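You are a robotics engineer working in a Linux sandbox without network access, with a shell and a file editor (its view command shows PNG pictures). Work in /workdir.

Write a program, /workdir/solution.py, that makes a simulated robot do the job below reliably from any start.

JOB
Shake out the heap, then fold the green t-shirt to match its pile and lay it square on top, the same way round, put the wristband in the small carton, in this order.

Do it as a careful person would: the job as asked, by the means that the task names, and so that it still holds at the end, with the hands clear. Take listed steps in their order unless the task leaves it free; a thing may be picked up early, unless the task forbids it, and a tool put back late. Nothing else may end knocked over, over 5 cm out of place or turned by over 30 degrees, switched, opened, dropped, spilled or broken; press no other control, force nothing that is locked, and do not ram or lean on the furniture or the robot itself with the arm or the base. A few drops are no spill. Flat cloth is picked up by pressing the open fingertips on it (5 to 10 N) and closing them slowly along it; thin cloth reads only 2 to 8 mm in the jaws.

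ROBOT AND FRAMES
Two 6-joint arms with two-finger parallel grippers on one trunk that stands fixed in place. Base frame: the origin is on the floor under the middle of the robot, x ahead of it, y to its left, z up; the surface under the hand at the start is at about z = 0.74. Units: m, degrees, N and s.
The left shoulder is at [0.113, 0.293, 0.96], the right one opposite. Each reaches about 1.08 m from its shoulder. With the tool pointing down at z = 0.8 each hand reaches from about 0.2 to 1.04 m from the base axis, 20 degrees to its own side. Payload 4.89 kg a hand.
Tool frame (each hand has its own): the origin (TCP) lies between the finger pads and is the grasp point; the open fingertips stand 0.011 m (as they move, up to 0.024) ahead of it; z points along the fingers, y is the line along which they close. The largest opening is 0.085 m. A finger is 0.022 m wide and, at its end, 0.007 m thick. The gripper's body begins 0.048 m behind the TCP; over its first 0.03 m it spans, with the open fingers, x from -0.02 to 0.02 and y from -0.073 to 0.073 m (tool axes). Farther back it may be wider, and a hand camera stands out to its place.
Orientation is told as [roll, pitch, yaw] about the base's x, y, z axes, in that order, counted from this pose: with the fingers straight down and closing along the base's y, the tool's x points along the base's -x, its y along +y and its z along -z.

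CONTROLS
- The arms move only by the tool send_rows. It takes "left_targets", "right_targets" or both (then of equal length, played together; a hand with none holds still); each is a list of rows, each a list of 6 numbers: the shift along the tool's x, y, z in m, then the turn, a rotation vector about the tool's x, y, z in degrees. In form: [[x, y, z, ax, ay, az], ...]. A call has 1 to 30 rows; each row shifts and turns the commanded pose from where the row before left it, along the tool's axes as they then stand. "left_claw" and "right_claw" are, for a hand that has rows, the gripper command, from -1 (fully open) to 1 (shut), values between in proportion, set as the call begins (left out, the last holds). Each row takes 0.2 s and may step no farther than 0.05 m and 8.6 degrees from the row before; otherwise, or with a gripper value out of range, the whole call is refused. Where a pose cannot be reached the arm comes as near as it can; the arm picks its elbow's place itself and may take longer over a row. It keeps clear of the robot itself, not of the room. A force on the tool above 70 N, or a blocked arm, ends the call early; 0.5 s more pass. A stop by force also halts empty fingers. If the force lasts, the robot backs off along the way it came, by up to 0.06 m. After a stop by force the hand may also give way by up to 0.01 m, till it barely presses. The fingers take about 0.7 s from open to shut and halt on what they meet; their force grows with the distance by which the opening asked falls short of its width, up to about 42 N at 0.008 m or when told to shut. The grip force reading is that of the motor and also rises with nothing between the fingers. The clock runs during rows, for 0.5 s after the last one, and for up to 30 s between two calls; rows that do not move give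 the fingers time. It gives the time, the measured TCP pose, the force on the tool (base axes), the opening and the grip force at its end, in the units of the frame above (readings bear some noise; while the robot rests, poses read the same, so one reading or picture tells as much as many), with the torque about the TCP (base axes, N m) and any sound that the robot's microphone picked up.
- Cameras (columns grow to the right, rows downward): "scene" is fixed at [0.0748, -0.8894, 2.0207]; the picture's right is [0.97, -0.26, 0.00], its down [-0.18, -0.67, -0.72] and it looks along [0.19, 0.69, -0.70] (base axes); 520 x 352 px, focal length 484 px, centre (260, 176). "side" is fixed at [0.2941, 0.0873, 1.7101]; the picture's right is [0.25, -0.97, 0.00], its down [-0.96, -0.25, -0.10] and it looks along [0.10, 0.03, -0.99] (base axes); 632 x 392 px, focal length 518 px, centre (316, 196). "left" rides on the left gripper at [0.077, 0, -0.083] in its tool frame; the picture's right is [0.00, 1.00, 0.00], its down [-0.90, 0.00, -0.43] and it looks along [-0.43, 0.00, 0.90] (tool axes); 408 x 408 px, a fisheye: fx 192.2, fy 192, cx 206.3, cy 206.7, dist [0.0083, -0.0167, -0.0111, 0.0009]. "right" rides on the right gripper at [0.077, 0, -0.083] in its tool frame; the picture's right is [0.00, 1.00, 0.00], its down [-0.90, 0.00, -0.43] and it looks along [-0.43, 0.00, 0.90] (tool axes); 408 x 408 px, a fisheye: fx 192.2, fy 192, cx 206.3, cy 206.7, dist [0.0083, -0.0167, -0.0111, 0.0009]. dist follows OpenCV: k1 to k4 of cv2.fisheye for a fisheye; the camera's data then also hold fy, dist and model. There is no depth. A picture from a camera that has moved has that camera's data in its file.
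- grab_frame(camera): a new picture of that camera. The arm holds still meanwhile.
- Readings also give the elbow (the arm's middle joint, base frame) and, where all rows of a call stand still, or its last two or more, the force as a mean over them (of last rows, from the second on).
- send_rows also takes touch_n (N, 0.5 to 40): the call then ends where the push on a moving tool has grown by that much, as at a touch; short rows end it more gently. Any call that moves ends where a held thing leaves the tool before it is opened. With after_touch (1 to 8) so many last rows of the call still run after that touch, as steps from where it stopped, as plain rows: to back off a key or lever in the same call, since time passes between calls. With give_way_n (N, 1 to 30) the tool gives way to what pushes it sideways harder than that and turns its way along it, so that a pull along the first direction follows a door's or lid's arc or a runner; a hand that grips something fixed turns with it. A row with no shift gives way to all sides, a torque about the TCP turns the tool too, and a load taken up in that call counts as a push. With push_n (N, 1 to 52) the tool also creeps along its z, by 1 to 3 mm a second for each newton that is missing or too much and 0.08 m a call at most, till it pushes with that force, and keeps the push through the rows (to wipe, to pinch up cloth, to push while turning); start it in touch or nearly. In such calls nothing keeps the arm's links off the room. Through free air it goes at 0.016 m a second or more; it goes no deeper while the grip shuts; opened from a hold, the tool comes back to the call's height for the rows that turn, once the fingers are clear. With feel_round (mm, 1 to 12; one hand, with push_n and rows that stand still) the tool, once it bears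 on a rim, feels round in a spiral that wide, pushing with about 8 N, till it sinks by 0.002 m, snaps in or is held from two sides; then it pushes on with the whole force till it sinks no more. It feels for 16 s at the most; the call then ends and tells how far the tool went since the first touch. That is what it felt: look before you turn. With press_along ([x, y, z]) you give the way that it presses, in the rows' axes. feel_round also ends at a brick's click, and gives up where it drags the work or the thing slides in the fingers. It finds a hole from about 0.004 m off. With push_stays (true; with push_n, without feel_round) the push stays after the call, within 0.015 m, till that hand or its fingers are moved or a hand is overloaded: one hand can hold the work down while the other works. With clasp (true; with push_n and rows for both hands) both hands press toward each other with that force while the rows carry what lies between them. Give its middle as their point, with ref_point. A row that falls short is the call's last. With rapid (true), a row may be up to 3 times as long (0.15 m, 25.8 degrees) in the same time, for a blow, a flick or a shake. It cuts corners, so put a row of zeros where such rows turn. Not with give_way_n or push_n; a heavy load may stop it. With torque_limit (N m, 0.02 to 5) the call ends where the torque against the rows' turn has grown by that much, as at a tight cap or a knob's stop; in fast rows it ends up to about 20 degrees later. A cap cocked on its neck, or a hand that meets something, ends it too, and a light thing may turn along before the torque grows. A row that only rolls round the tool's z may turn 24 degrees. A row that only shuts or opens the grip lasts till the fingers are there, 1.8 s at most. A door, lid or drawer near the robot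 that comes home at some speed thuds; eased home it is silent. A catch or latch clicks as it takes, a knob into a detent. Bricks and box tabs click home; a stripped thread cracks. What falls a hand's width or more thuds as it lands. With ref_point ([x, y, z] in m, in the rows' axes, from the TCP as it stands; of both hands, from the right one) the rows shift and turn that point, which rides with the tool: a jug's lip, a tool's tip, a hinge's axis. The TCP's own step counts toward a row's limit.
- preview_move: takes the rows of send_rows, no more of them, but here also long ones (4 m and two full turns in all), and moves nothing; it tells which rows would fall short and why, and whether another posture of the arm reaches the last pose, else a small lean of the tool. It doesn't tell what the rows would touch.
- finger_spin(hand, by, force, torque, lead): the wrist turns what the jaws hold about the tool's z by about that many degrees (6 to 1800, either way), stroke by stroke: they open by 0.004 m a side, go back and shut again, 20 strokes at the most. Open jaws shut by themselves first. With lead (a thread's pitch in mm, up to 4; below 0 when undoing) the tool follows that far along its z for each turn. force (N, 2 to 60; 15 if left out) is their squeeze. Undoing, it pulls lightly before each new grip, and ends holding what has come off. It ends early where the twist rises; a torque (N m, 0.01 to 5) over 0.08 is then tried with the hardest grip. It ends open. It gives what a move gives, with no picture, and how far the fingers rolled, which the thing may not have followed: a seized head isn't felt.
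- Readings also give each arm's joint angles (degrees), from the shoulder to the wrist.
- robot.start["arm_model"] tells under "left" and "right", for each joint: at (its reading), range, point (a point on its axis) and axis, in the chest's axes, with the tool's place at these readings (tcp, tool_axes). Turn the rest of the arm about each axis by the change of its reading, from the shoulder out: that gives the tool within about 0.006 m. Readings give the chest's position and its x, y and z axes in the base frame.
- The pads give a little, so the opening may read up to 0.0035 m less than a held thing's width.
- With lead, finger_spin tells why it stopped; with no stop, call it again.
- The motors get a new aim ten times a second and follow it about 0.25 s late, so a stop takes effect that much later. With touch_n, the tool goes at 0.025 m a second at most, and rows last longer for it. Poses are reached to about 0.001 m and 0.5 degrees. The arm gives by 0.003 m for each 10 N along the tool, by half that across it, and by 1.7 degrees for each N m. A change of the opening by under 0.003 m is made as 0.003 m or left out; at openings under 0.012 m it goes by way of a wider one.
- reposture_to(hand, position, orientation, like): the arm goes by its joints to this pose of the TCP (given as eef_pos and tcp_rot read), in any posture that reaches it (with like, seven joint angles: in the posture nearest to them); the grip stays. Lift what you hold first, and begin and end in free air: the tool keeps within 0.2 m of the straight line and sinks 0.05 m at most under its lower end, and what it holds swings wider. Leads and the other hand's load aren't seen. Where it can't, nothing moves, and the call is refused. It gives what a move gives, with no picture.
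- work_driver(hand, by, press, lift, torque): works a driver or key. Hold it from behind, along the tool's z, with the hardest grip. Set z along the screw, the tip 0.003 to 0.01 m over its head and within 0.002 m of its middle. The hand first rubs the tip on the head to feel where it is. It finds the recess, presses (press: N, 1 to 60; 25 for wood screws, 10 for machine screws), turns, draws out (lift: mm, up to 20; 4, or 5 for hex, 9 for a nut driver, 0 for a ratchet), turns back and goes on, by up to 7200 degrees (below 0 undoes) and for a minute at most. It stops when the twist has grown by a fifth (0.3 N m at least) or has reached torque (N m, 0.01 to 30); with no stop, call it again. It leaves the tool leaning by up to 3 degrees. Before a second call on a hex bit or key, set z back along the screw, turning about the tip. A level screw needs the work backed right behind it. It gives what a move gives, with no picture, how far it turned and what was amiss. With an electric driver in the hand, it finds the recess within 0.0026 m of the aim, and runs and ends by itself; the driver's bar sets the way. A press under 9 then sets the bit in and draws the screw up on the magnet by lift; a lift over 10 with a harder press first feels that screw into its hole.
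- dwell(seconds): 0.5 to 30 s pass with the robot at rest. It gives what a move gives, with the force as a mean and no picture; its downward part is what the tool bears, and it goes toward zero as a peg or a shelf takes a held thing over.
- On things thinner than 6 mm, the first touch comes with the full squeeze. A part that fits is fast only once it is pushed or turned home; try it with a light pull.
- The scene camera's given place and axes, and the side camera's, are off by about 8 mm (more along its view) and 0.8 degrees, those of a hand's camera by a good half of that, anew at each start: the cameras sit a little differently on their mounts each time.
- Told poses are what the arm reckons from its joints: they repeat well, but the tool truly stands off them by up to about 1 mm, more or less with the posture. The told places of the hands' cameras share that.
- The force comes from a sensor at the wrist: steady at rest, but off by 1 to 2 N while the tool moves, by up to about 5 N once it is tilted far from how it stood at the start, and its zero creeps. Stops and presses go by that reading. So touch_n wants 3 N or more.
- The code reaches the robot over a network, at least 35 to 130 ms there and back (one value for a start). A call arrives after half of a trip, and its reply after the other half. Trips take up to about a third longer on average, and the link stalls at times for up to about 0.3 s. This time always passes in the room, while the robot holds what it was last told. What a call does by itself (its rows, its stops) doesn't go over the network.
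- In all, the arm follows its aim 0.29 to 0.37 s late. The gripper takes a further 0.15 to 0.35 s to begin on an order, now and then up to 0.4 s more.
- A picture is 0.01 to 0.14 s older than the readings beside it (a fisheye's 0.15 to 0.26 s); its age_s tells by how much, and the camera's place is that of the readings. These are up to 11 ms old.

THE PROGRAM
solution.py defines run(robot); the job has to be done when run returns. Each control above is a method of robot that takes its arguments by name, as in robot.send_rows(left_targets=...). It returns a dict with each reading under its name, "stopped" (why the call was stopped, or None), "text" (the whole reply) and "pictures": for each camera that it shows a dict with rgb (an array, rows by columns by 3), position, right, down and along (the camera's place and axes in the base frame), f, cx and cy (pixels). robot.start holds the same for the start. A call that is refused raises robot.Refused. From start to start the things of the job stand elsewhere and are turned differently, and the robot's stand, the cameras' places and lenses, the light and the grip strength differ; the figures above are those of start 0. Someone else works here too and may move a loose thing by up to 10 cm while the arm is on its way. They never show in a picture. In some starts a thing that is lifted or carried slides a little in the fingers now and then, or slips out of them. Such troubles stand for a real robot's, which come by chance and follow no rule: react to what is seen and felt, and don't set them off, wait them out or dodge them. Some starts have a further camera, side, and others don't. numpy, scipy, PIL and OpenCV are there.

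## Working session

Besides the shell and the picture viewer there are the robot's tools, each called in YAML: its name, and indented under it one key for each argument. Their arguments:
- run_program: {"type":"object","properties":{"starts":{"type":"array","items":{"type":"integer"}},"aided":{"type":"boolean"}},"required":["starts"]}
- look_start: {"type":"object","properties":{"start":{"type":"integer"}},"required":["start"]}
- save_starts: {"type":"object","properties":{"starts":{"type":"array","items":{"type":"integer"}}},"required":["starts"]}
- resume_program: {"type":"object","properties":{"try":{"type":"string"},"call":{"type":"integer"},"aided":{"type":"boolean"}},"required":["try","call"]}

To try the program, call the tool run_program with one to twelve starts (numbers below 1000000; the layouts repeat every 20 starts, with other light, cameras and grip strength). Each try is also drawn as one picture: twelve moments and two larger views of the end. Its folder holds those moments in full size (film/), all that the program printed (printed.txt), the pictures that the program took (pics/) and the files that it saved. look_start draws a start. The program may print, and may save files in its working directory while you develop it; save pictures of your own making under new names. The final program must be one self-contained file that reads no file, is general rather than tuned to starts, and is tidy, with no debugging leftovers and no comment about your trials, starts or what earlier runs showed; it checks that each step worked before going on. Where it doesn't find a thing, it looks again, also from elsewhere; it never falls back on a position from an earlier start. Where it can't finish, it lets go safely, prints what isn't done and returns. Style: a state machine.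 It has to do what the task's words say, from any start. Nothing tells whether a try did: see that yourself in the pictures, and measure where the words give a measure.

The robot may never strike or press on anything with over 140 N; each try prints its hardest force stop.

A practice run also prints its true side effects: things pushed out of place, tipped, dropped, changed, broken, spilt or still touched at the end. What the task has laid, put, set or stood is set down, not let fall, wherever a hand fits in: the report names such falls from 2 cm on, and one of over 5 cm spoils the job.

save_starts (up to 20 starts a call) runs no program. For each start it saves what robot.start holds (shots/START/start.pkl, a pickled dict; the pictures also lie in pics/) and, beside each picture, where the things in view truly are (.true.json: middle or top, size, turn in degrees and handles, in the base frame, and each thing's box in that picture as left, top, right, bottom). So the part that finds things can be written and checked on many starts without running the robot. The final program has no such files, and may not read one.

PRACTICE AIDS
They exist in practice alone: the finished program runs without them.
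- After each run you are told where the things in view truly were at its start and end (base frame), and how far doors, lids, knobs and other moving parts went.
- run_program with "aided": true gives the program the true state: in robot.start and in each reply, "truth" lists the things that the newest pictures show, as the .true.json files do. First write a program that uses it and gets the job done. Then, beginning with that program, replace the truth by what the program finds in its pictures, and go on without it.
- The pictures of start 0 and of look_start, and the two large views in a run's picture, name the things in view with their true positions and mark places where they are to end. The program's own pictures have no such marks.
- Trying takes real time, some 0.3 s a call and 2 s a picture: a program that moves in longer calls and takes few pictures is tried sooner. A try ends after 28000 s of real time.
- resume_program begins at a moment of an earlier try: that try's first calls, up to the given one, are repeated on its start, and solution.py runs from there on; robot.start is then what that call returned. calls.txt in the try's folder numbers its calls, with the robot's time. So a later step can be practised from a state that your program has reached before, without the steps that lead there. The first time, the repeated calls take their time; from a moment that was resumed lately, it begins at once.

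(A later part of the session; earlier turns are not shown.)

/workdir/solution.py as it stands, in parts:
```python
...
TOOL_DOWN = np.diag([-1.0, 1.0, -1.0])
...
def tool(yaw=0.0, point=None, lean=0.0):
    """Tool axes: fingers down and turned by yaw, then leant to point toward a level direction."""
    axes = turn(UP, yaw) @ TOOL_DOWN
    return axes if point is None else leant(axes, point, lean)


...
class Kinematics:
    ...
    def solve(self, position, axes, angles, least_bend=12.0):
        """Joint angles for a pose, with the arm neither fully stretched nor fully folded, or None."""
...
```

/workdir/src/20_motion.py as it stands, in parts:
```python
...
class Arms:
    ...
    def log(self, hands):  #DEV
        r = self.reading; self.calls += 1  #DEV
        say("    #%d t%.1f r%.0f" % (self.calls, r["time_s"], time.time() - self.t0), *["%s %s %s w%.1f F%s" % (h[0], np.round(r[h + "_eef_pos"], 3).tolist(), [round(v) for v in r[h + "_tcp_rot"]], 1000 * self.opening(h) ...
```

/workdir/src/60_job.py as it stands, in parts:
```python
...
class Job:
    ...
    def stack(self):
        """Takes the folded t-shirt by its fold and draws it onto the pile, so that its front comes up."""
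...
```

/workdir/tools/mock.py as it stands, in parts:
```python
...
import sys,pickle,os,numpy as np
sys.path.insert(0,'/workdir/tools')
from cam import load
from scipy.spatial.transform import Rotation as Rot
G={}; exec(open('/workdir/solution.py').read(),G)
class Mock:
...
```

View /workdir/tmp/m.png

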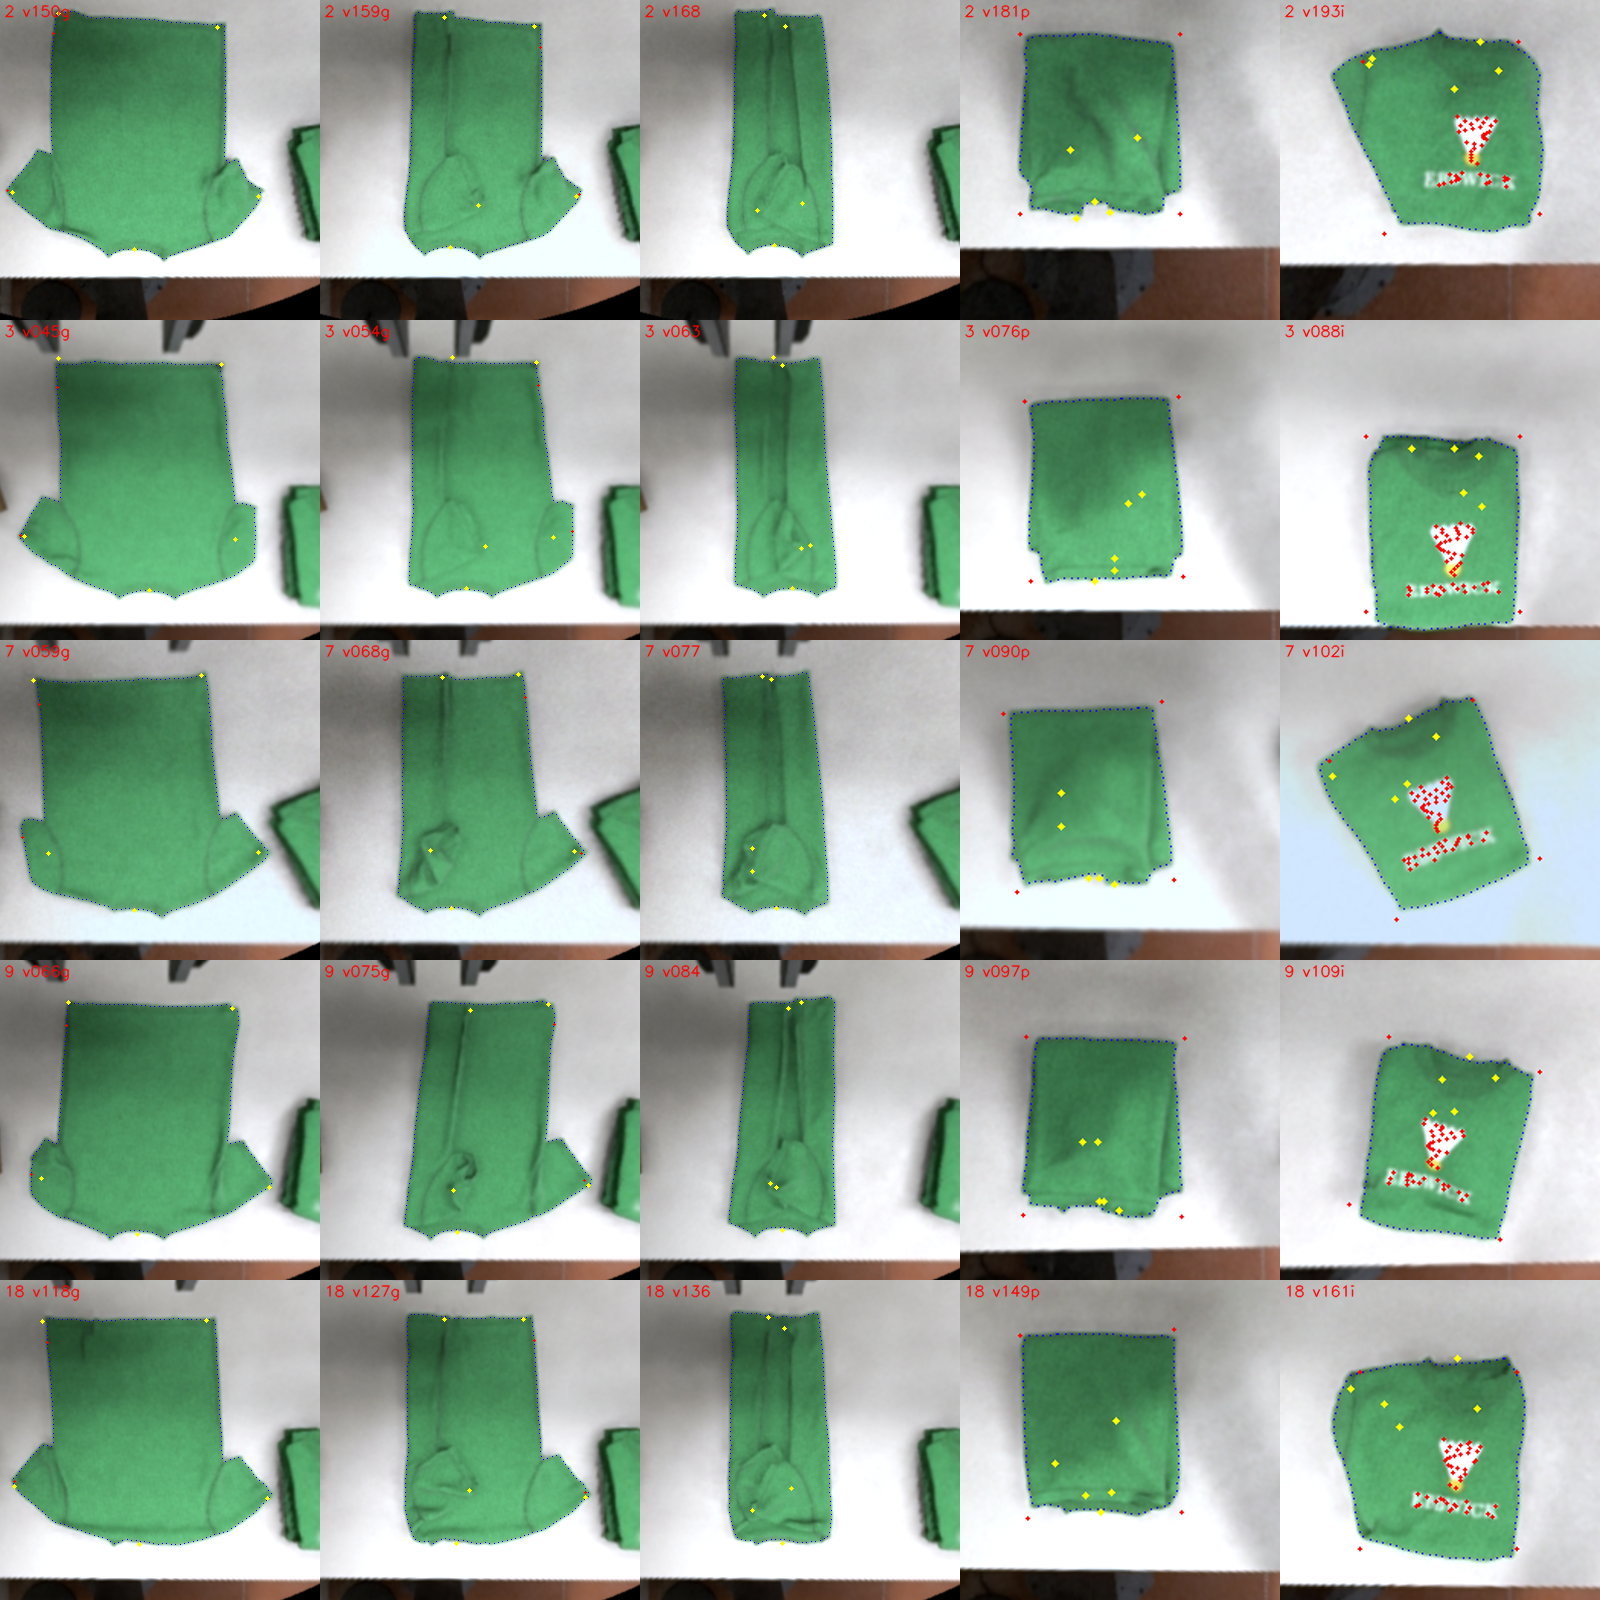

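```bash
cd /workdir; for s in 2 18 3; do echo --- $s; sed -n '/== stack/,/== unstack/p' runs/022_start$s/log.txt | cut -c1-260 | head -40; done; ls runs/022_start2/pics | tail -22 | grep png; ls runs/022_start2/film | head -30; cat tools/montage.py
```

```text
--- 2
== stack t 348.8 calls 176
pile [ 0.48  -0.445] 7.2 [0.207 0.229] [([0.475, -0.447, 0.771], 9.0), ([0.486, -0.435, 0.75], 7.0)]
    #179 t352.6 r2651 l [0.569, 0.345, 1.096] [0, 0, 0] w19.6 F[0, 0, 0] r [0.532, -0.047, 1.102] [0, 0, 0] w20.4 F[0, 1, 0] 
   truth {'centre': [0.461, -0.042, 0.753], 'top_z': 0.788, 'own_corners': [[0.334, -0.011, 0.742], [0.342, -0.055, 0.744], [0.423, -0.003, 0.752], [0.44, -0.092, 0.751]], 'lies_open': 0.26, 'neck': [0.356, -0.037, 0.743]}
   truth {'centre': [0.461, -0.042, 0.753], 'top_z': 0.788, 'own_corners': [[0.334, -0.011, 0.742], [0.342, -0.055, 0.744], [0.423, -0.003, 0.752], [0.44, -0.092, 0.751]], 'lies_open': 0.26, 'neck': [0.356, -0.037, 0.743]}
package [ 0.458 -0.043] 0.2 [0.21  0.236] 0.914
sticks [0.004 0.002 0.002 0.003]
    #182 t356.7 r2661 l [0.571, 0.032, 0.77] [0, 0, -90] w40.8 F[-3, 0, 20] r [0.554, -0.119, 0.77] [0, 0, 90] w40.4 F[-1, 0, 6] 
    #183 t358.2 r2678 l [0.571, 0.032, 0.771] [0, 0, -90] w2.0 F[-2, 1, 22] r [0.554, -0.118, 0.772] [0, 0, 90] w4.8 F[0, 2, 12] 
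    #184 t363.9 r2730 l [0.621, -0.345, 1.043] [0, -25, -83] w2.0 F[0, 0, 1] r [0.632, -0.504, 1.049] [0, -20, 97] w4.8 F[0, 1, 1] 
lean 5
    #188 t368.9 r2778 l [0.381, -0.377, 0.82] [-5, -25, -83] w2.0 F[1, 0, 2] r [0.392, -0.531, 0.827] [5, 0, 97] w4.8 F[0, 1, 1] 
    #189 t370.4 r2792 l [0.381, -0.377, 0.82] [-5, -25, -83] w28.0 F[0, 0, 2] r [0.392, -0.531, 0.827] [5, 0, 97] w27.6 F[0, 0, 1] 
    #190 t373.1 r2804 l [0.524, -0.359, 0.948] [0, -25, -83] w28.0 F[0, 0, 2] r [0.535, -0.512, 0.954] [0, 0, 97] w27.6 F[-1, 1, 1] 
    #191 t375.7 r2806 l [0.609, 0.005, 1.147] [0, 0, 0] w28.0 F[0, 0, 1] r [0.602, -0.455, 1.153] [0, 0, 0] w27.6 F[0, 0, 1] 
== inspect t 375.7 calls 191
   truth {'centre': [0.485, -0.447, 0.792], 'top_z': 0.818, 'own_corners': [[0.575, -0.337, 0.763], [0.568, -0.507, 0.788], [0.543, -0.449, 0.793], [0.584, -0.339, 0.776]], 'lies_open': 0.32, 'neck': [0.606, -0.483, 0.779]}
beyond l f r n [0.042 0.025 0.022 0.014] sticks [0.027 0.012 0.008 0.008] print 893 [-0.022 -0.023]
TRUE pile [0.475, -0.447, 0.771] 9.0 centre [-2, 10] corners [[-79, -121], [-130, 81], [151, 109], [84, -85]] neck [-56, 124] z 0.792 0.818 0.779 own [[93, 116], [-74, 82], [-13, 67], [90, 125]]
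== unstack t 375.7 calls 193
--- 18
== stack t 297.7 calls 144
pile [ 0.424 -0.427] 0.0 [0.206 0.228] [([0.423, -0.423, 0.771], 3.0), ([0.433, -0.417, 0.75], 1.0)]
    #147 t300.9 r2457 l [0.524, 0.342, 1.097] [0, 0, 0] w20.4 F[0, 0, 0] r [0.492, -0.043, 1.102] [0, 0, 0] w20.0 F[0, 0, 0] 
   truth {'centre': [0.44, -0.035, 0.753], 'top_z': 0.781, 'own_corners': [[0.337, -0.025, 0.751], [0.341, -0.059, 0.759], [0.379, 0.015, 0.752], [0.435, -0.064, 0.746]], 'lies_open': 0.27, 'neck': [0.316, -0.045, 0.743]}
   truth {'centre': [0.44, -0.035, 0.753], 'top_z': 0.781, 'own_corners': [[0.337, -0.025, 0.751], [0.341, -0.059, 0.759], [0.379, 0.015, 0.752], [0.435, -0.064, 0.746]], 'lies_open': 0.27, 'neck': [0.316, -0.045, 0.743]}
package [ 0.432 -0.044] 2.4 [0.201 0.24 ] 0.947
sticks [0.001 0.002 0.001 0.007]
    #150 t305.3 r2471 l [0.544, 0.035, 0.769] [0, 0, -88] w41.4 F[-3, 2, 16] r [0.539, -0.113, 0.77] [0, 0, 92] w40.3 F[0, 0, 7] 
    #151 t307.5 r2508 l [0.546, 0.035, 0.77] [1, 0, -87] w3.7 F[2, 0, 18] r [0.538, -0.112, 0.772] [0, 0, 92] w6.7 F[-1, 0, 12] 
    #152 t312.4 r2561 l [0.577, -0.348, 1.047] [0, -20, -90] w3.3 F[-1, 1, -1] r [0.573, -0.504, 1.053] [0, -20, 90] w6.3 F[0, 0, 0] 
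lean 5
    #156 t317.5 r2612 l [0.331, -0.347, 0.818] [-5, -25, -90] w3.3 F[0, 1, 1] r [0.327, -0.499, 0.826] [5, 0, 90] w6.3 F[1, 0, 1] 
    #157 t319.1 r2627 l [0.331, -0.347, 0.818] [-5, -25, -90] w28.1 F[0, 1, 0] r [0.327, -0.499, 0.826] [5, 0, 90] w28.5 F[0, 0, 0] 
    #158 t322.1 r2640 l [0.477, -0.347, 0.947] [0, -25, -90] w28.1 F[-1, 1, 0] r [0.473, -0.5, 0.954] [0, 0, 90] w28.5 F[0, 0, 0] 
    #159 t324.5 r2642 l [0.564, 0.004, 1.147] [0, 0, 0] w28.1 F[0, 0, 0] r [0.562, -0.453, 1.152] [0, 0, 0] w28.5 F[0, 0, 1] 
== inspect t 324.5 calls 159
   truth {'centre': [0.425, -0.414, 0.794], 'top_z': 0.818, 'own_corners': [[0.517, -0.313, 0.759], [0.491, -0.478, 0.787], [0.467, -0.376, 0.803], [0.497, -0.356, 0.795]], 'lies_open': 0.32, 'neck': [0.558, -0.453, 0.773]}
beyond l f r n [0.035 0.018 0.011 0.014] sticks [0.011 0.007 0.008 0.004] print 903 [-0.024 -0.023]
TRUE pile [0.423, -0.423, 0.771] 3.0 centre [9, 2] corners [[-90, -121], [-94, 136], [114, 124], [109, -85]] neck [-37, 133] z 0.794 0.818 0.773 own [[105, 100], [-58, 65], [45, 46], [63, 77]]
== unstack t 324.5 calls 161
--- 3
== stack t 129.7 calls 71
pile [ 0.392 -0.433] 0.0 [0.202 0.232] [([0.392, -0.433, 0.771], 0.0), ([0.401, -0.43, 0.75], -3.0)]
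    #74 t133.4 r1110 l [0.509, 0.345, 1.099] [0, 0, 0] w19.7 F[1, 0, -1] r [0.489, -0.061, 1.1] [0, 0, 0] w20.1 F[0, 0, 0] 
   truth {'centre': [0.41, -0.051, 0.752], 'top_z': 0.777, 'own_corners': [[0.277, -0.036, 0.742], [0.292, -0.063, 0.752], [0.379, -0.081, 0.76], [0.392, -0.099, 0.747]], 'lies_open': 0.26, 'neck': [0.308, -0.062, 0.742]}
   truth {'centre': [0.41, -0.051, 0.752], 'top_z': 0.777, 'own_corners': [[0.277, -0.036, 0.742], [0.292, -0.063, 0.752], [0.379, -0.081, 0.76], [0.392, -0.099, 0.747]], 'lies_open': 0.26, 'neck': [0.308, -0.062, 0.742]}
package [ 0.399 -0.049] 1.7 [0.2   0.237] 0.934
sticks [0.005 0.001 0.003 0.002]
    #77 t137.5 r1126 l [0.504, 0.029, 0.769] [0, 0, -88] w41.5 F[-1, 1, 13] r [0.51, -0.121, 0.769] [0, 0, 92] w40.8 F[-1, 0, 11] 
    #78 t139.7 r1165 l [0.505, 0.028, 0.771] [0, 0, -88] w6.5 F[0, 1, 16] r [0.511, -0.12, 0.771] [0, 0, 92] w6.8 F[0, 2, 15] 
    #79 t144.6 r1232 l [0.54, -0.355, 1.046] [0, -20, -90] w6.1 F[-1, 1, -1] r [0.541, -0.512, 1.047] [0, -20, 90] w6.1 F[0, 0, 0] 
lean 10
    #83 t149.3 r1301 l [0.3, -0.354, 0.822] [-10, -25, -90] w6.1 F[0, 1, 1] r [0.3, -0.511, 0.825] [10, -5, 90] w6.1 F[1, -1, 2] 
    #84 t150.7 r1320 l [0.3, -0.354, 0.821] [-10, -25, -90] w27.9 F[-1, 1, 0] r [0.3, -0.511, 0.825] [10, -5, 90] w27.9 F[0, -1, 1] 
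    #85 t154.3 r1337 l [0.442, -0.354, 0.949] [0, -25, -90] w27.9 F[-2, 1, -1] r [0.441, -0.509, 0.951] [0, 0, 90] w27.9 F[0, 0, 0] 
    #86 t156.9 r1340 l [0.559, -0.01, 1.149] [0, 0, 0] w27.9 F[0, 0, -1] r [0.56, -0.469, 1.15] [0, 0, 0] w27.9 F[0, -1, 0] 
== inspect t 156.9 calls 86
   truth {'centre': [0.379, -0.439, 0.799], 'top_z': 0.82, 'own_corners': [[0.492, -0.393, 0.787], [0.481, -0.48, 0.791], [0.433, -0.46, 0.802], [0.416, -0.484, 0.812]], 'lies_open': 0.24, 'neck': [0.491, -0.447, 0.783]}
beyond l f r n [-0.004  0.001 -0.002  0.023] sticks [0.002 0.004 0.002 0.004] print 1012 [-0.012 -0.048]
TRUE pile [0.392, -0.433, 0.771] 0.0 centre [-6, -13] corners [[81, -115], [-92, -118], [-99, 105], [87, 92]] neck [-14, 99] z 0.799 0.82 0.783 own [[40, 100], [-47, 89], [-27, 41], [-51, 24]]
== unstack t 156.9 calls 88
193_left.png
203_left.png
204_left.png
214_right.png
217_right.png
223_left.png
224_right.png
230_right.png
238_left.png
242_right.png
243_left.png
00_0s.png
01_28s.png
02_46s.png
03_73s.png
04_91s.png
05_118s.png
06_147s.png
07_185s.png
08_222s.png
09_279s.png
10_329s.png
11_402s.png
import sys, cv2, numpy as np
def montage(ims, cols, labels=None):
    h=max(i.shape[0] for i in ims); w=max(i.shape[1] for i in ims)
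    rows=(len(ims)+cols-1)//cols
    M=np.zeros((rows*h,cols*w,3),np.uint8)
    for k,i in enumerate(ims):
        if i.ndim==2: i=np.dstack([i]*3)
        i=i.copy()
        if labels: cv2.putText(i,str(labels[k]),(4,16),cv2.FONT_HERSHEY_SIMPLEX,0.5,(0,0,255),1,cv2.LINE_AA)
        M[(k//cols)*h:(k//cols)*h+i.shape[0],(k%cols)*w:(k%cols)*w+i.shape[1]]=i
    return M
if __name__=='__main__':
    out=sys.argv[1]; cols=int(sys.argv[2]); sc=float(sys.argv[3]); fs=sys.argv[4:]
    ims=[cv2.resize(cv2.imread(f),None,fx=sc,fy=sc,interpolation=cv2.INTER_AREA if sc<1 else cv2.INTER_CUBIC) for f in fs]
    cv2.imwrite(out,montage(ims,cols,[f.replace('/pics','')[-28:] for f in fs]))
```

```bash
cd /workdir; cat > tmp/t24.py <<'EOF'
import glob,re,sys
for d in sorted(glob.glob('runs/0*')):
    try: L=open(d+'/log.txt').read()
    except: continue
    for m in re.finditer(r'== stack.*?(?=\n== (?!inspect)|\Z)',L,re.S):
        b=m.group(0); mv=[l for l in b.split('\n') if l.startswith('    #')]
        T=[l for l in b.split('\n') if l.startswith('TRUE')]
        if not T: continue
        w=[re.findall(r'w([\d.]+) F\[[^\]]*, (-?\d+)\]',l) for l in mv]
        k=[i for i,x in enumerate(w) if len(x)==2 and float(x[0][0])<15 and float(x[1][0])<15]
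        p=re.search(r'package .*?\] (\S+) (\[.*?\])',b)
        print(d[5:],b.split('\n')[0].split()[-1],'F',[x[1] for x in w[k[0]-1]] if k else '','w',[x[0] for x in w[k[1]]] if len(k)>1 else '',p.group(2) if p else '',re.sub(r'TRUE pile \[.*?\] ','',T[0])[:150])
EOF
python tmp/t24.py; python tools/montage.py tmp/m.png 4 1.1 $(for s in 2 18 3 9; do python - <<EOF
import re,glob
L=open('runs/022_start$s/log.txt').read()
n=int(re.search(r'== stack t \S+ calls (\d+)',L).group(1))
fs=sorted(glob.glob('runs/022_start$s/pics/*.png'))
C=open('runs/022_start$s/calls.txt').read().split('\n')
import sys
# last left/right pair with consecutive numbers
pairs=[(a,b) for a,b in zip(fs,fs[1:]) if a.endswith('left.png') and b.endswith('right.png') and int(b.split('/')[-1][:3])-int(a.split('/')[-1][:3])==1 and int(a.split('/')[-1][:3])>20]
print(*pairs[0])
EOF
done)
```

```text
018_start0 84 F ['13', '13'] w ['5.9', '5.9'] [0.198 0.239] -7.0 centre [-5, -9] corners [[-87, -116], [-115, 106], [83, 126], [93, -109]] neck [-16, 127] z 0.797 0.821 0.776 own [[56, 72], [-58, 68], [-40, 29]
018_start1 194 F ['15', '15'] w ['4.8', '5.6'] [0.204 0.249] 15.0 centre [-2, -9] corners [[97, -114], [-87, -116], [-110, 109], [84, 126]] neck [-27, 126] z 0.794 0.818 0.777 own [[58, 76], [-84, 76], [11, 21],
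018_start10 108 F ['16', '8'] w ['6.1', '4.9'] [0.214 0.236] 6.0 centre [-2, -9] corners [[95, -108], [-91, -122], [-104, 104], [106, 80]] neck [-14, 121] z 0.795 0.823 0.783 own [[60, 91], [-93, 89], [54, 36], 
018_start11 111 F ['16', '11'] w ['5.8', '5.0'] [0.214 0.239] -1.0 centre [-1, -9] corners [[107, -105], [-94, -118], [-102, 113], [124, 95]] neck [-8, 121] z 0.793 0.816 0.784 own [[94, 96], [-125, 77], [30, 26]
018_start13 116 F ['10', '12'] w ['6.8', '7.6'] [0.204 0.23 ] -3.0 centre [-1, 2] corners [[-84, -108], [-116, 111], [83, 127], [103, -98]] neck [-7, 125] z 0.796 0.817 0.776 own [[60, 110], [-83, 95], [-34, 30],
018_start14 70 F ['12', '12'] w ['8.4', '6.3'] [0.206 0.241] -7.0 centre [1, -22] corners [[-95, -124], [-107, 95], [102, 104], [104, -119]] neck [5, 112] z 0.795 0.818 0.783 own [[49, 55], [-97, 48], [36, 38], 
018_start16 93 F ['12', '14'] w ['6.0', '3.6'] [0.2   0.229] 22.0 centre [-11, -30] corners [[101, -131], [-95, -140], [-136, 68], [95, 91]] neck [-14, 94] z 0.793 0.815 0.783 own [[22, 57], [-109, 34], [0, 35],
018_start18 82 F ['17', '14'] w ['3.7', '3.7'] [0.224 0.25 ] 3.0 centre [-13, -1] corners [[-92, -119], [-140, 99], [64, 144], [107, -91]] neck [-57, 130] z 0.793 0.818 0.77 own [[125, 78], [-80, 74], [-12, 54],
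022_start18 144 F ['16', '7'] w ['3.3', '6.3'] [0.201 0.24 ] 3.0 centre [9, 2] corners [[-90, -121], [-94, 136], [114, 124], [109, -85]] neck [-37, 133] z 0.794 0.818 0.773 own [[105, 100], [-58, 65], [45, 46], 
022_start2 176 F ['20', '6'] w ['2.0', '4.8'] [0.21  0.236] 9.0 centre [-2, 10] corners [[-79, -121], [-130, 81], [151, 109], [84, -85]] neck [-56, 124] z 0.792 0.818 0.779 own [[93, 116], [-74, 82], [-13, 67],
022_start3 71 F ['13', '11'] w ['6.1', '6.1'] [0.2   0.237] 0.0 centre [-6, -13] corners [[81, -115], [-92, -118], [-99, 105], [87, 92]] neck [-14, 99] z 0.799 0.82 0.783 own [[40, 100], [-47, 89], [-27, 41], [
022_start7 85 F ['17', '11'] w ['3.6', '5.7'] [0.208 0.235] 26.0 centre [6, 5] corners [[97, -95], [-85, -113], [-109, 117], [107, 121]] neck [-20, 125] z 0.798 0.823 0.776 own [[102, 101], [-43, 87], [20, 49],
022_start7 190 F ['18', '9'] w ['4.8', '3.3'] [0.219 0.233] 26.0 centre [-3, 11] corners [[98, -94], [-89, -100], [-129, 109], [112, 116]] neck [10, 127] z 0.795 0.816 0.772 own [[25, 110], [-91, 72], [-8, 110]
022_start9 92 F ['13', '14'] w ['6.0', '6.5'] [0.208 0.233] -12.0 centre [1, -7] corners [[-95, -109], [-97, 112], [98, 106], [87, -111]] neck [-9, 112] z 0.797 0.821 0.783 own [[21, 74], [-48, 91], [25, 30], [
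```

View /workdir/tmp/m.png

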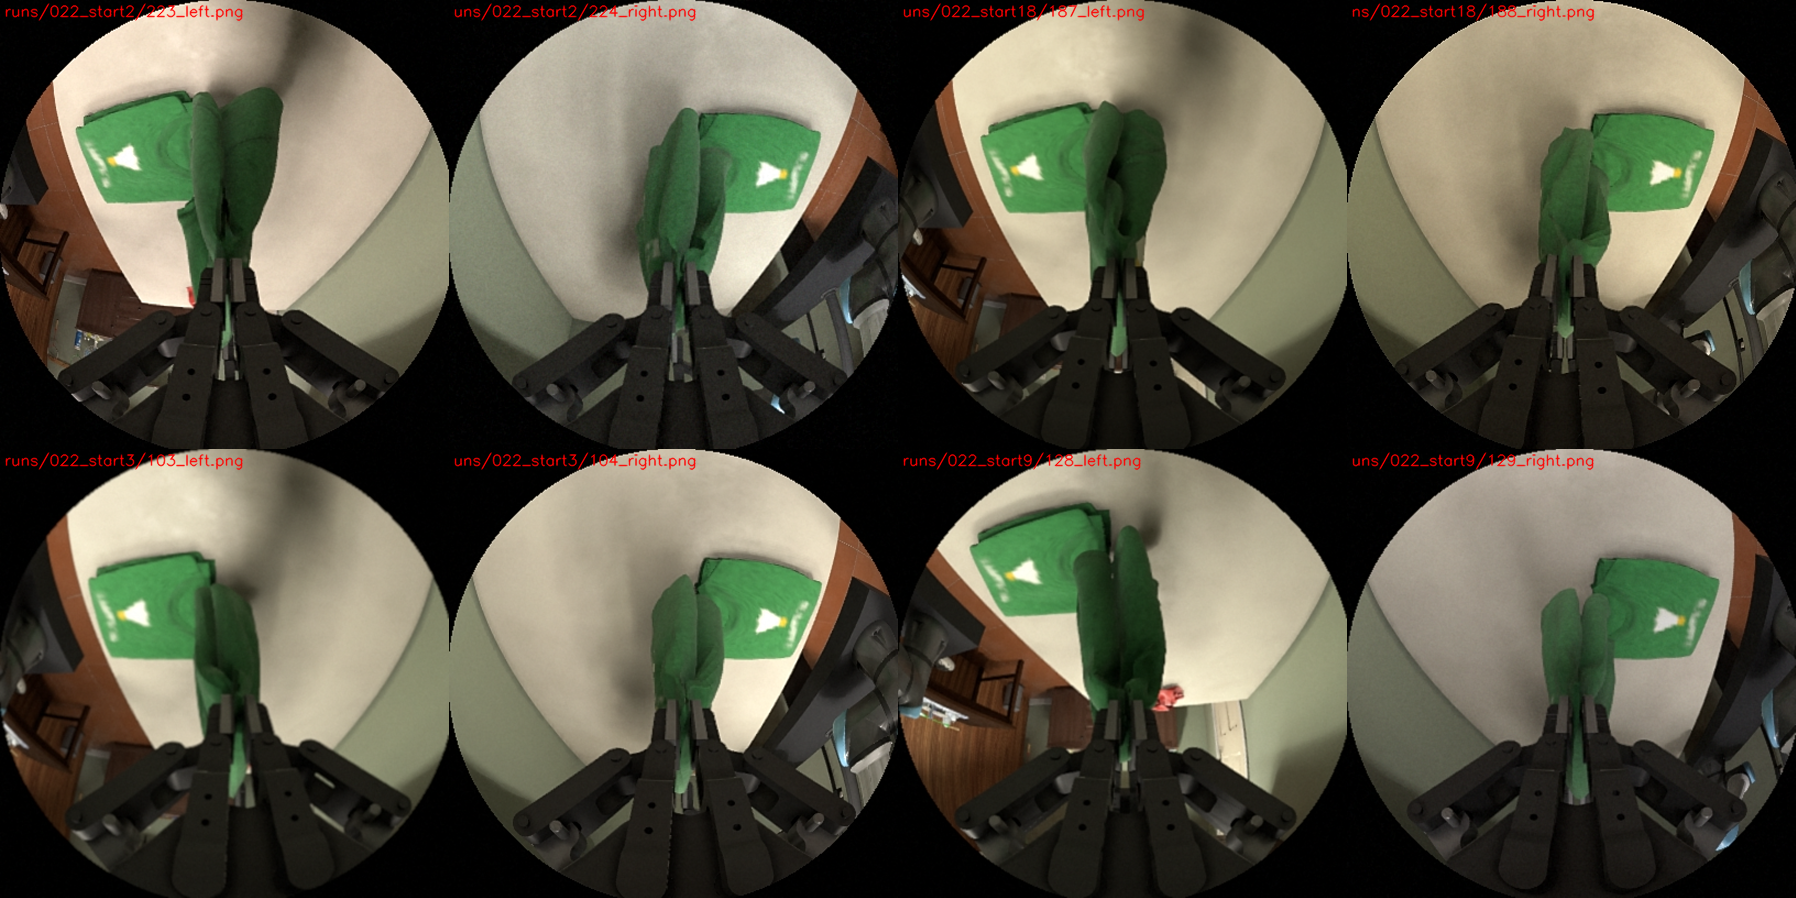

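```bash
cd /workdir
ls runs | tail -32; grep -h "=====\|SETBACK\|joint angles\|fell short\|row " runs/019*/log.txt | cut -c1-250 | head -50; cat tools/q.py; grep -n "" runs/022_start7/calls.txt | sed -n 104,116p | cut -c1-150; sed -n '/== stack/,/#88/p' runs/022_start7/log.txt | head -5 | cut -c1-200
```

```text
018_start15
018_start16
018_start18
018_start19
018_start5
018_start6
019_start15
020_start15
021_start12
021_start15
021_start17
021_start18
021_start19
021_start2
021_start3
021_start4
021_start5
021_start7
021_start8
021_start9
022_start12
022_start15
022_start17
022_start18
022_start19
022_start2
022_start3
022_start4
022_start5
022_start7
022_start8
022_start9
===== (0.365, -0.44) -8
    #6 t19.0 r15 l [0.284, -0.348, 0.822] [-10, -25, -98] w28.5 F[0, 0, 1] r [0.26, -0.505, 0.821] [10, -25, 82] w28.1 F[-1, 1, -1] stopped in row 2 (left hand): the arm was blocked (arm near the other arm); the commanded pose is now the measured one
left_joint angles: [56.9, 46.3, 0.0, 81.0, 140.1, 66.1, -40.4]
right_joint angles: [-66.8, -11.1, 0.0, 150.0, 112.4, 86.1, -151.9]
stopped in row 2 (left hand): the arm was blocked (arm near the other arm); the commanded pose is now the measured one
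SETBACK stopped in row 2 (left hand): the arm was blocked (arm near the other arm); the commanded pose is now the measured one
left_joint angles: [56.9, 45.6, 0.0, 80.9, 139.1, 66.2, -40.4]
left hand out of reach, approached as far as the arm can: row 1 (row 1: the arm would meet the other arm; short by 0.028 m and 0.0 degrees)
right_joint angles: [-66.9, -18.2, 0.0, 146.5, 102.0, 86.1, -151.9]
left_joint angles: [56.9, 45.4, 0.0, 80.9, 139.0, 66.2, -40.4]
left hand out of reach, approached as far as the arm can: row 1 (row 1: the arm would meet the other arm; short by 0.028 m and 0.0 degrees)
right_joint angles: [-66.8, -18.1, 0.0, 146.5, 101.9, 86.1, -151.9]
left_joint angles: [56.9, 45.4, 0.0, 80.9, 139.0, 66.2, -40.4]
right_joint angles: [-66.8, -18.1, 0.0, 146.5, 102.0, 86.1, -151.9]
right hand out of reach, approached as far as the arm can: row 2 (row 2: the arm would meet the other arm; short by 0.08 m and 0.0 degrees)
left_joint angles: [56.9, 45.4, 0.0, 80.9, 139.0, 66.2, -40.4]
left hand out of reach, approached as far as the arm can: row 1 (row 1: the arm would meet the other arm; short by 0.027 m and 0.0 degrees)
right_joint angles: [-66.8, -18.1, 0.0, 146.5, 102.0, 86.1, -151.9]
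===== (0.365, -0.44) 10
left_joint angles: [56.6, 48.7, 0.0, 77.3, 139.1, 58.4, -25.0]
left hand out of reach, approached as far as the arm can: row 1 (row 1: the arm would meet the other arm; short by 0.015 m and 2.0 degrees)
right_joint angles: [-47.0, 3.5, 0.0, 133.1, 102.2, 99.2, -150.0]
SETBACK an arm fell short
left_joint angles: [56.6, 48.7, 0.0, 77.3, 139.2, 58.4, -25.0]
left hand out of reach, approached as far as the arm can: row 1 (row 1: the arm would meet the other arm; short by 0.028 m and 0.0 degrees)
right_joint angles: [-47.0, 1.7, 0.0, 132.1, 99.3, 99.2, -150.0]
left_joint angles: [56.6, 48.7, 0.0, 77.3, 139.2, 58.4, -25.0]
left hand out of reach, approached as far as the arm can: row 1 (row 1: the arm would meet the other arm; short by 0.028 m and 0.0 degrees)
right_joint angles: [-47.0, 1.7, 0.0, 132.1, 99.3, 99.2, -150.0]
===== (0.365, -0.46) 25
===== (0.35, -0.42) 0
left_joint angles: [54.6, 45.4, 0.0, 80.2, 133.1, 58.1, -38.0]
left hand out of reach, approached as far as the arm can: row 13 (row 13: the arm would meet the other arm; short by 0.007 m and 1.0 degrees)
right_joint angles: [-52.1, -2.8, 0.0, 140.8, 105.0, 93.5, -145.8]
SETBACK an arm fell short
left_joint angles: [54.6, 44.7, 0.0, 79.9, 132.1, 58.1, -38.0]
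left hand out of reach, approached as far as the arm can: row 1 (row 1: the arm would meet the other arm; short by 0.011 m and 0.0 degrees)
right_joint angles: [-52.0, -4.5, 0.0, 140.1, 102.7, 93.5, -145.7]
right hand out of reach, approached as far as the arm can: row 1 (row 1: the arm would meet the other arm; short by 0.013 m and 0.0 degrees)
left_joint angles: [54.6, 44.5, 0.0, 79.8, 131.8, 58.1, -38.0]
left hand out of reach, approached as far as the arm can: row 1 (row 1: the arm would meet the other arm; short by 0.009 m and 0.0 degrees)
right_joint angles: [-52.0, -4.5, 0.0, 140.1, 102.7, 93.5, -145.7]
===== (0.35, -0.47) -12
left_joint angles: [55.8, 50.7, 0.0, 67.1, 123.0, 60.9, -48.4]
left hand out of reach, approached as far as the arm can: row 13 (row 13: the arm would meet the other arm; short by 0.012 m and 1.0 degrees)
right_joint angles: [-65.5, -6.5, 0.0, 143.4, 106.5, 90.1, -147.2]
SETBACK an arm fell short
left_joint angles: [55.8, 50.7, 0.0, 67.1, 123.0, 60.9, -48.4]
left hand out of reach, approached as far as the arm can: row 1 (row 1: the arm would meet the other arm; short by 0.015 m and 0.0 degrees)
right_joint angles: [-65.5, -10.2, 0.0, 141.6, 101.1, 90.0, -147.2]
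# queue variants for resumed runs: python tools/q.py 'dict(...)' ...
import sys,json,os,glob
for f in glob.glob('/workdir/tmp/queue/*'): os.remove(f)
for k,a in enumerate(sys.argv[1:]): json.dump(eval(a),open('/workdir/tmp/queue/%02d.json'%k,'w'))
104:104 194.3 s send_rows
105:105 197.1 s send_rows
106:106 202.0 s send_rows
107:107 205.7 s send_rows
108:108 206.8 s dwell
109:109 206.8 s grab_frame
110:110 208.4 s send_rows
111:111 210.2 s send_rows
112:112 211.2 s dwell
113:113 211.3 s grab_frame
114:114 211.4 s grab_frame
115:115 213.1 s send_rows
116:116 215.8 s send_rows
== stack t 161.2 calls 85
pile [ 0.438 -0.422] 22.9 [0.205 0.227] [([0.436, -0.425, 0.771], 26.0), ([0.443, -0.417, 0.75], 23.0)]
    #88 t165.0 r1440 l [0.514, 0.344, 1.098] [0, 0, 0] w19.5 F[0, 0, 0] r [0.491, -0.029, 1.1] [0, 0, 0] w20.4 F[1, 0, -1] 
== stack t 373.2 calls 190
pile [ 0.439 -0.421] 22.6 [0.205 0.227] [([0.436, -0.425, 0.771], 26.0), ([0.443, -0.417, 0.75], 23.0)]
```

```bash
cd /workdir; cat > tmp/t25.py <<'EOF'
import sys,os; sys.path.insert(0,'/workdir/tools')
from mock import *
globals().update(G)
import re,glob
m=Mock(10,[]); A=m.A
src=open('/workdir/solution.py').read().replace('< 152.0','< 170.0'); H={}; exec(src,H); A=H['Arms'](m,H['Room']())
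out=[]
for f in glob.glob('/workdir/runs/01[0-8]*/log.txt'):
    for l in open(f):
        if not l.startswith('    #'): continue
        for h,p,r in re.findall(r'([lr]) (\[[^\]]*\]) (\[[^\]]*\])',l):
            hand='left' if h=='l' else 'right'; p=np.array(eval(p)); 
            if p[0]>0.42: continue
            R=Rot.from_euler('xyz',eval(r),degrees=True).as_matrix()@TOOL_DOWN
            q=A.arm[hand].solve(p,R,A.arm[hand].home*[0,1,1,1,1,0])
            if q is not None: out.append((round(q[2],1),h,p.tolist(),r,f[14:26]))
for o in sorted(out)[::-1][:14]: print(o)
for hand,p,R in (('left',[0.36,0.33,0.77],tool()),('left',[0.30,0.33,0.77],tool()),('left',[0.30,0.27,0.77],tool()),('right',[0.31,-0.12,0.78],tool(90,[1,0],25)),('right',[0.29,-0.17,0.78],tool(90,[1,0],25)),('right',[0.35,-0.15,0.83],tool(90,[1,0],22))):
    print(hand,p,A.arm[hand].solve(np.array(p),R,A.arm[hand].home*[0,1,1,1,1,0]))
EOF
python tmp/t25.py; sed -n 84,96p runs/022_start7/calls.txt
```

```text
(np.float64(159.0), 'r', [0.28, -0.497, 0.83], '[2, 0, 82]', '018_start15/')
(np.float64(159.0), 'r', [0.28, -0.497, 0.83], '[2, 0, 82]', '018_start15/')
(np.float64(159.0), 'r', [0.28, -0.497, 0.83], '[2, 0, 82]', '018_start15/')
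(np.float64(158.7), 'l', [0.33, 0.346, 0.768], '[0, 0, 0]', '011_start3/l')
(np.float64(158.7), 'l', [0.33, 0.346, 0.768], '[0, 0, 0]', '011_start3/l')
(np.float64(158.4), 'r', [0.292, -0.166, 0.832], '[-25, 0, 97]', '018_start11/')
(np.float64(157.5), 'l', [0.321, 0.3, 0.769], '[0, 0, 0]', '018_start10/')
(np.float64(157.5), 'l', [0.321, 0.3, 0.769], '[0, 0, 0]', '018_start10/')
(np.float64(156.4), 'r', [0.299, -0.509, 0.817], '[4, 0, 90]', '011_start3/l')
(np.float64(156.1), 'r', [0.327, -0.162, 0.783], '[-25, 0, 97]', '018_start11/')
(np.float64(156.1), 'r', [0.3, -0.509, 0.819], '[4, 0, 90]', '011_start3/l')
(np.float64(156.0), 'r', [0.327, -0.161, 0.783], '[-25, 0, 97]', '018_start11/')
(np.float64(155.7), 'r', [0.317, -0.48, 0.799], '[5, 0, 76]', '011_start9/l')
(np.float64(155.6), 'r', [0.317, -0.48, 0.8], '[5, 0, 76]', '011_start9/l')
left [0.36, 0.33, 0.77] [ -8.6406462    7.06759581 153.43263234 160.50962684  89.99986746
  -8.63330303]
left [0.3, 0.33, 0.77] [-10.9737453   -0.40324089 162.34968708 161.95891949  89.99966459
 -10.96654212]
left [0.3, 0.27, 0.77] [  3.73034673   3.4475464  158.15704142 161.61608074  89.99978231
   3.73762166]
right [0.31, -0.12, 0.78] [ 40.13686449  21.84151483 150.2896277  191.76266752 105.81076796
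 -52.61220286]
right [0.29, -0.17, 0.78] [ 34.38674415  21.36836989 158.88876925 201.31122007 103.80866855
 -58.18785345]
right [0.35, -0.15, 0.83] [ 30.02606461   7.73131196 148.81223624 175.82390814 100.80465075
 -61.81082034]
84 158.6 s send_rows
85 161.2 s send_rows
86 162.3 s dwell
87 162.3 s grab_frame
88 165.0 s send_rows
89 166.1 s dwell
90 166.2 s grab_frame
91 169.2 s send_rows
92 171.4 s send_rows
93 176.9 s send_rows
94 178.0 s dwell
95 178.0 s grab_frame
96 178.1 s grab_frame
```

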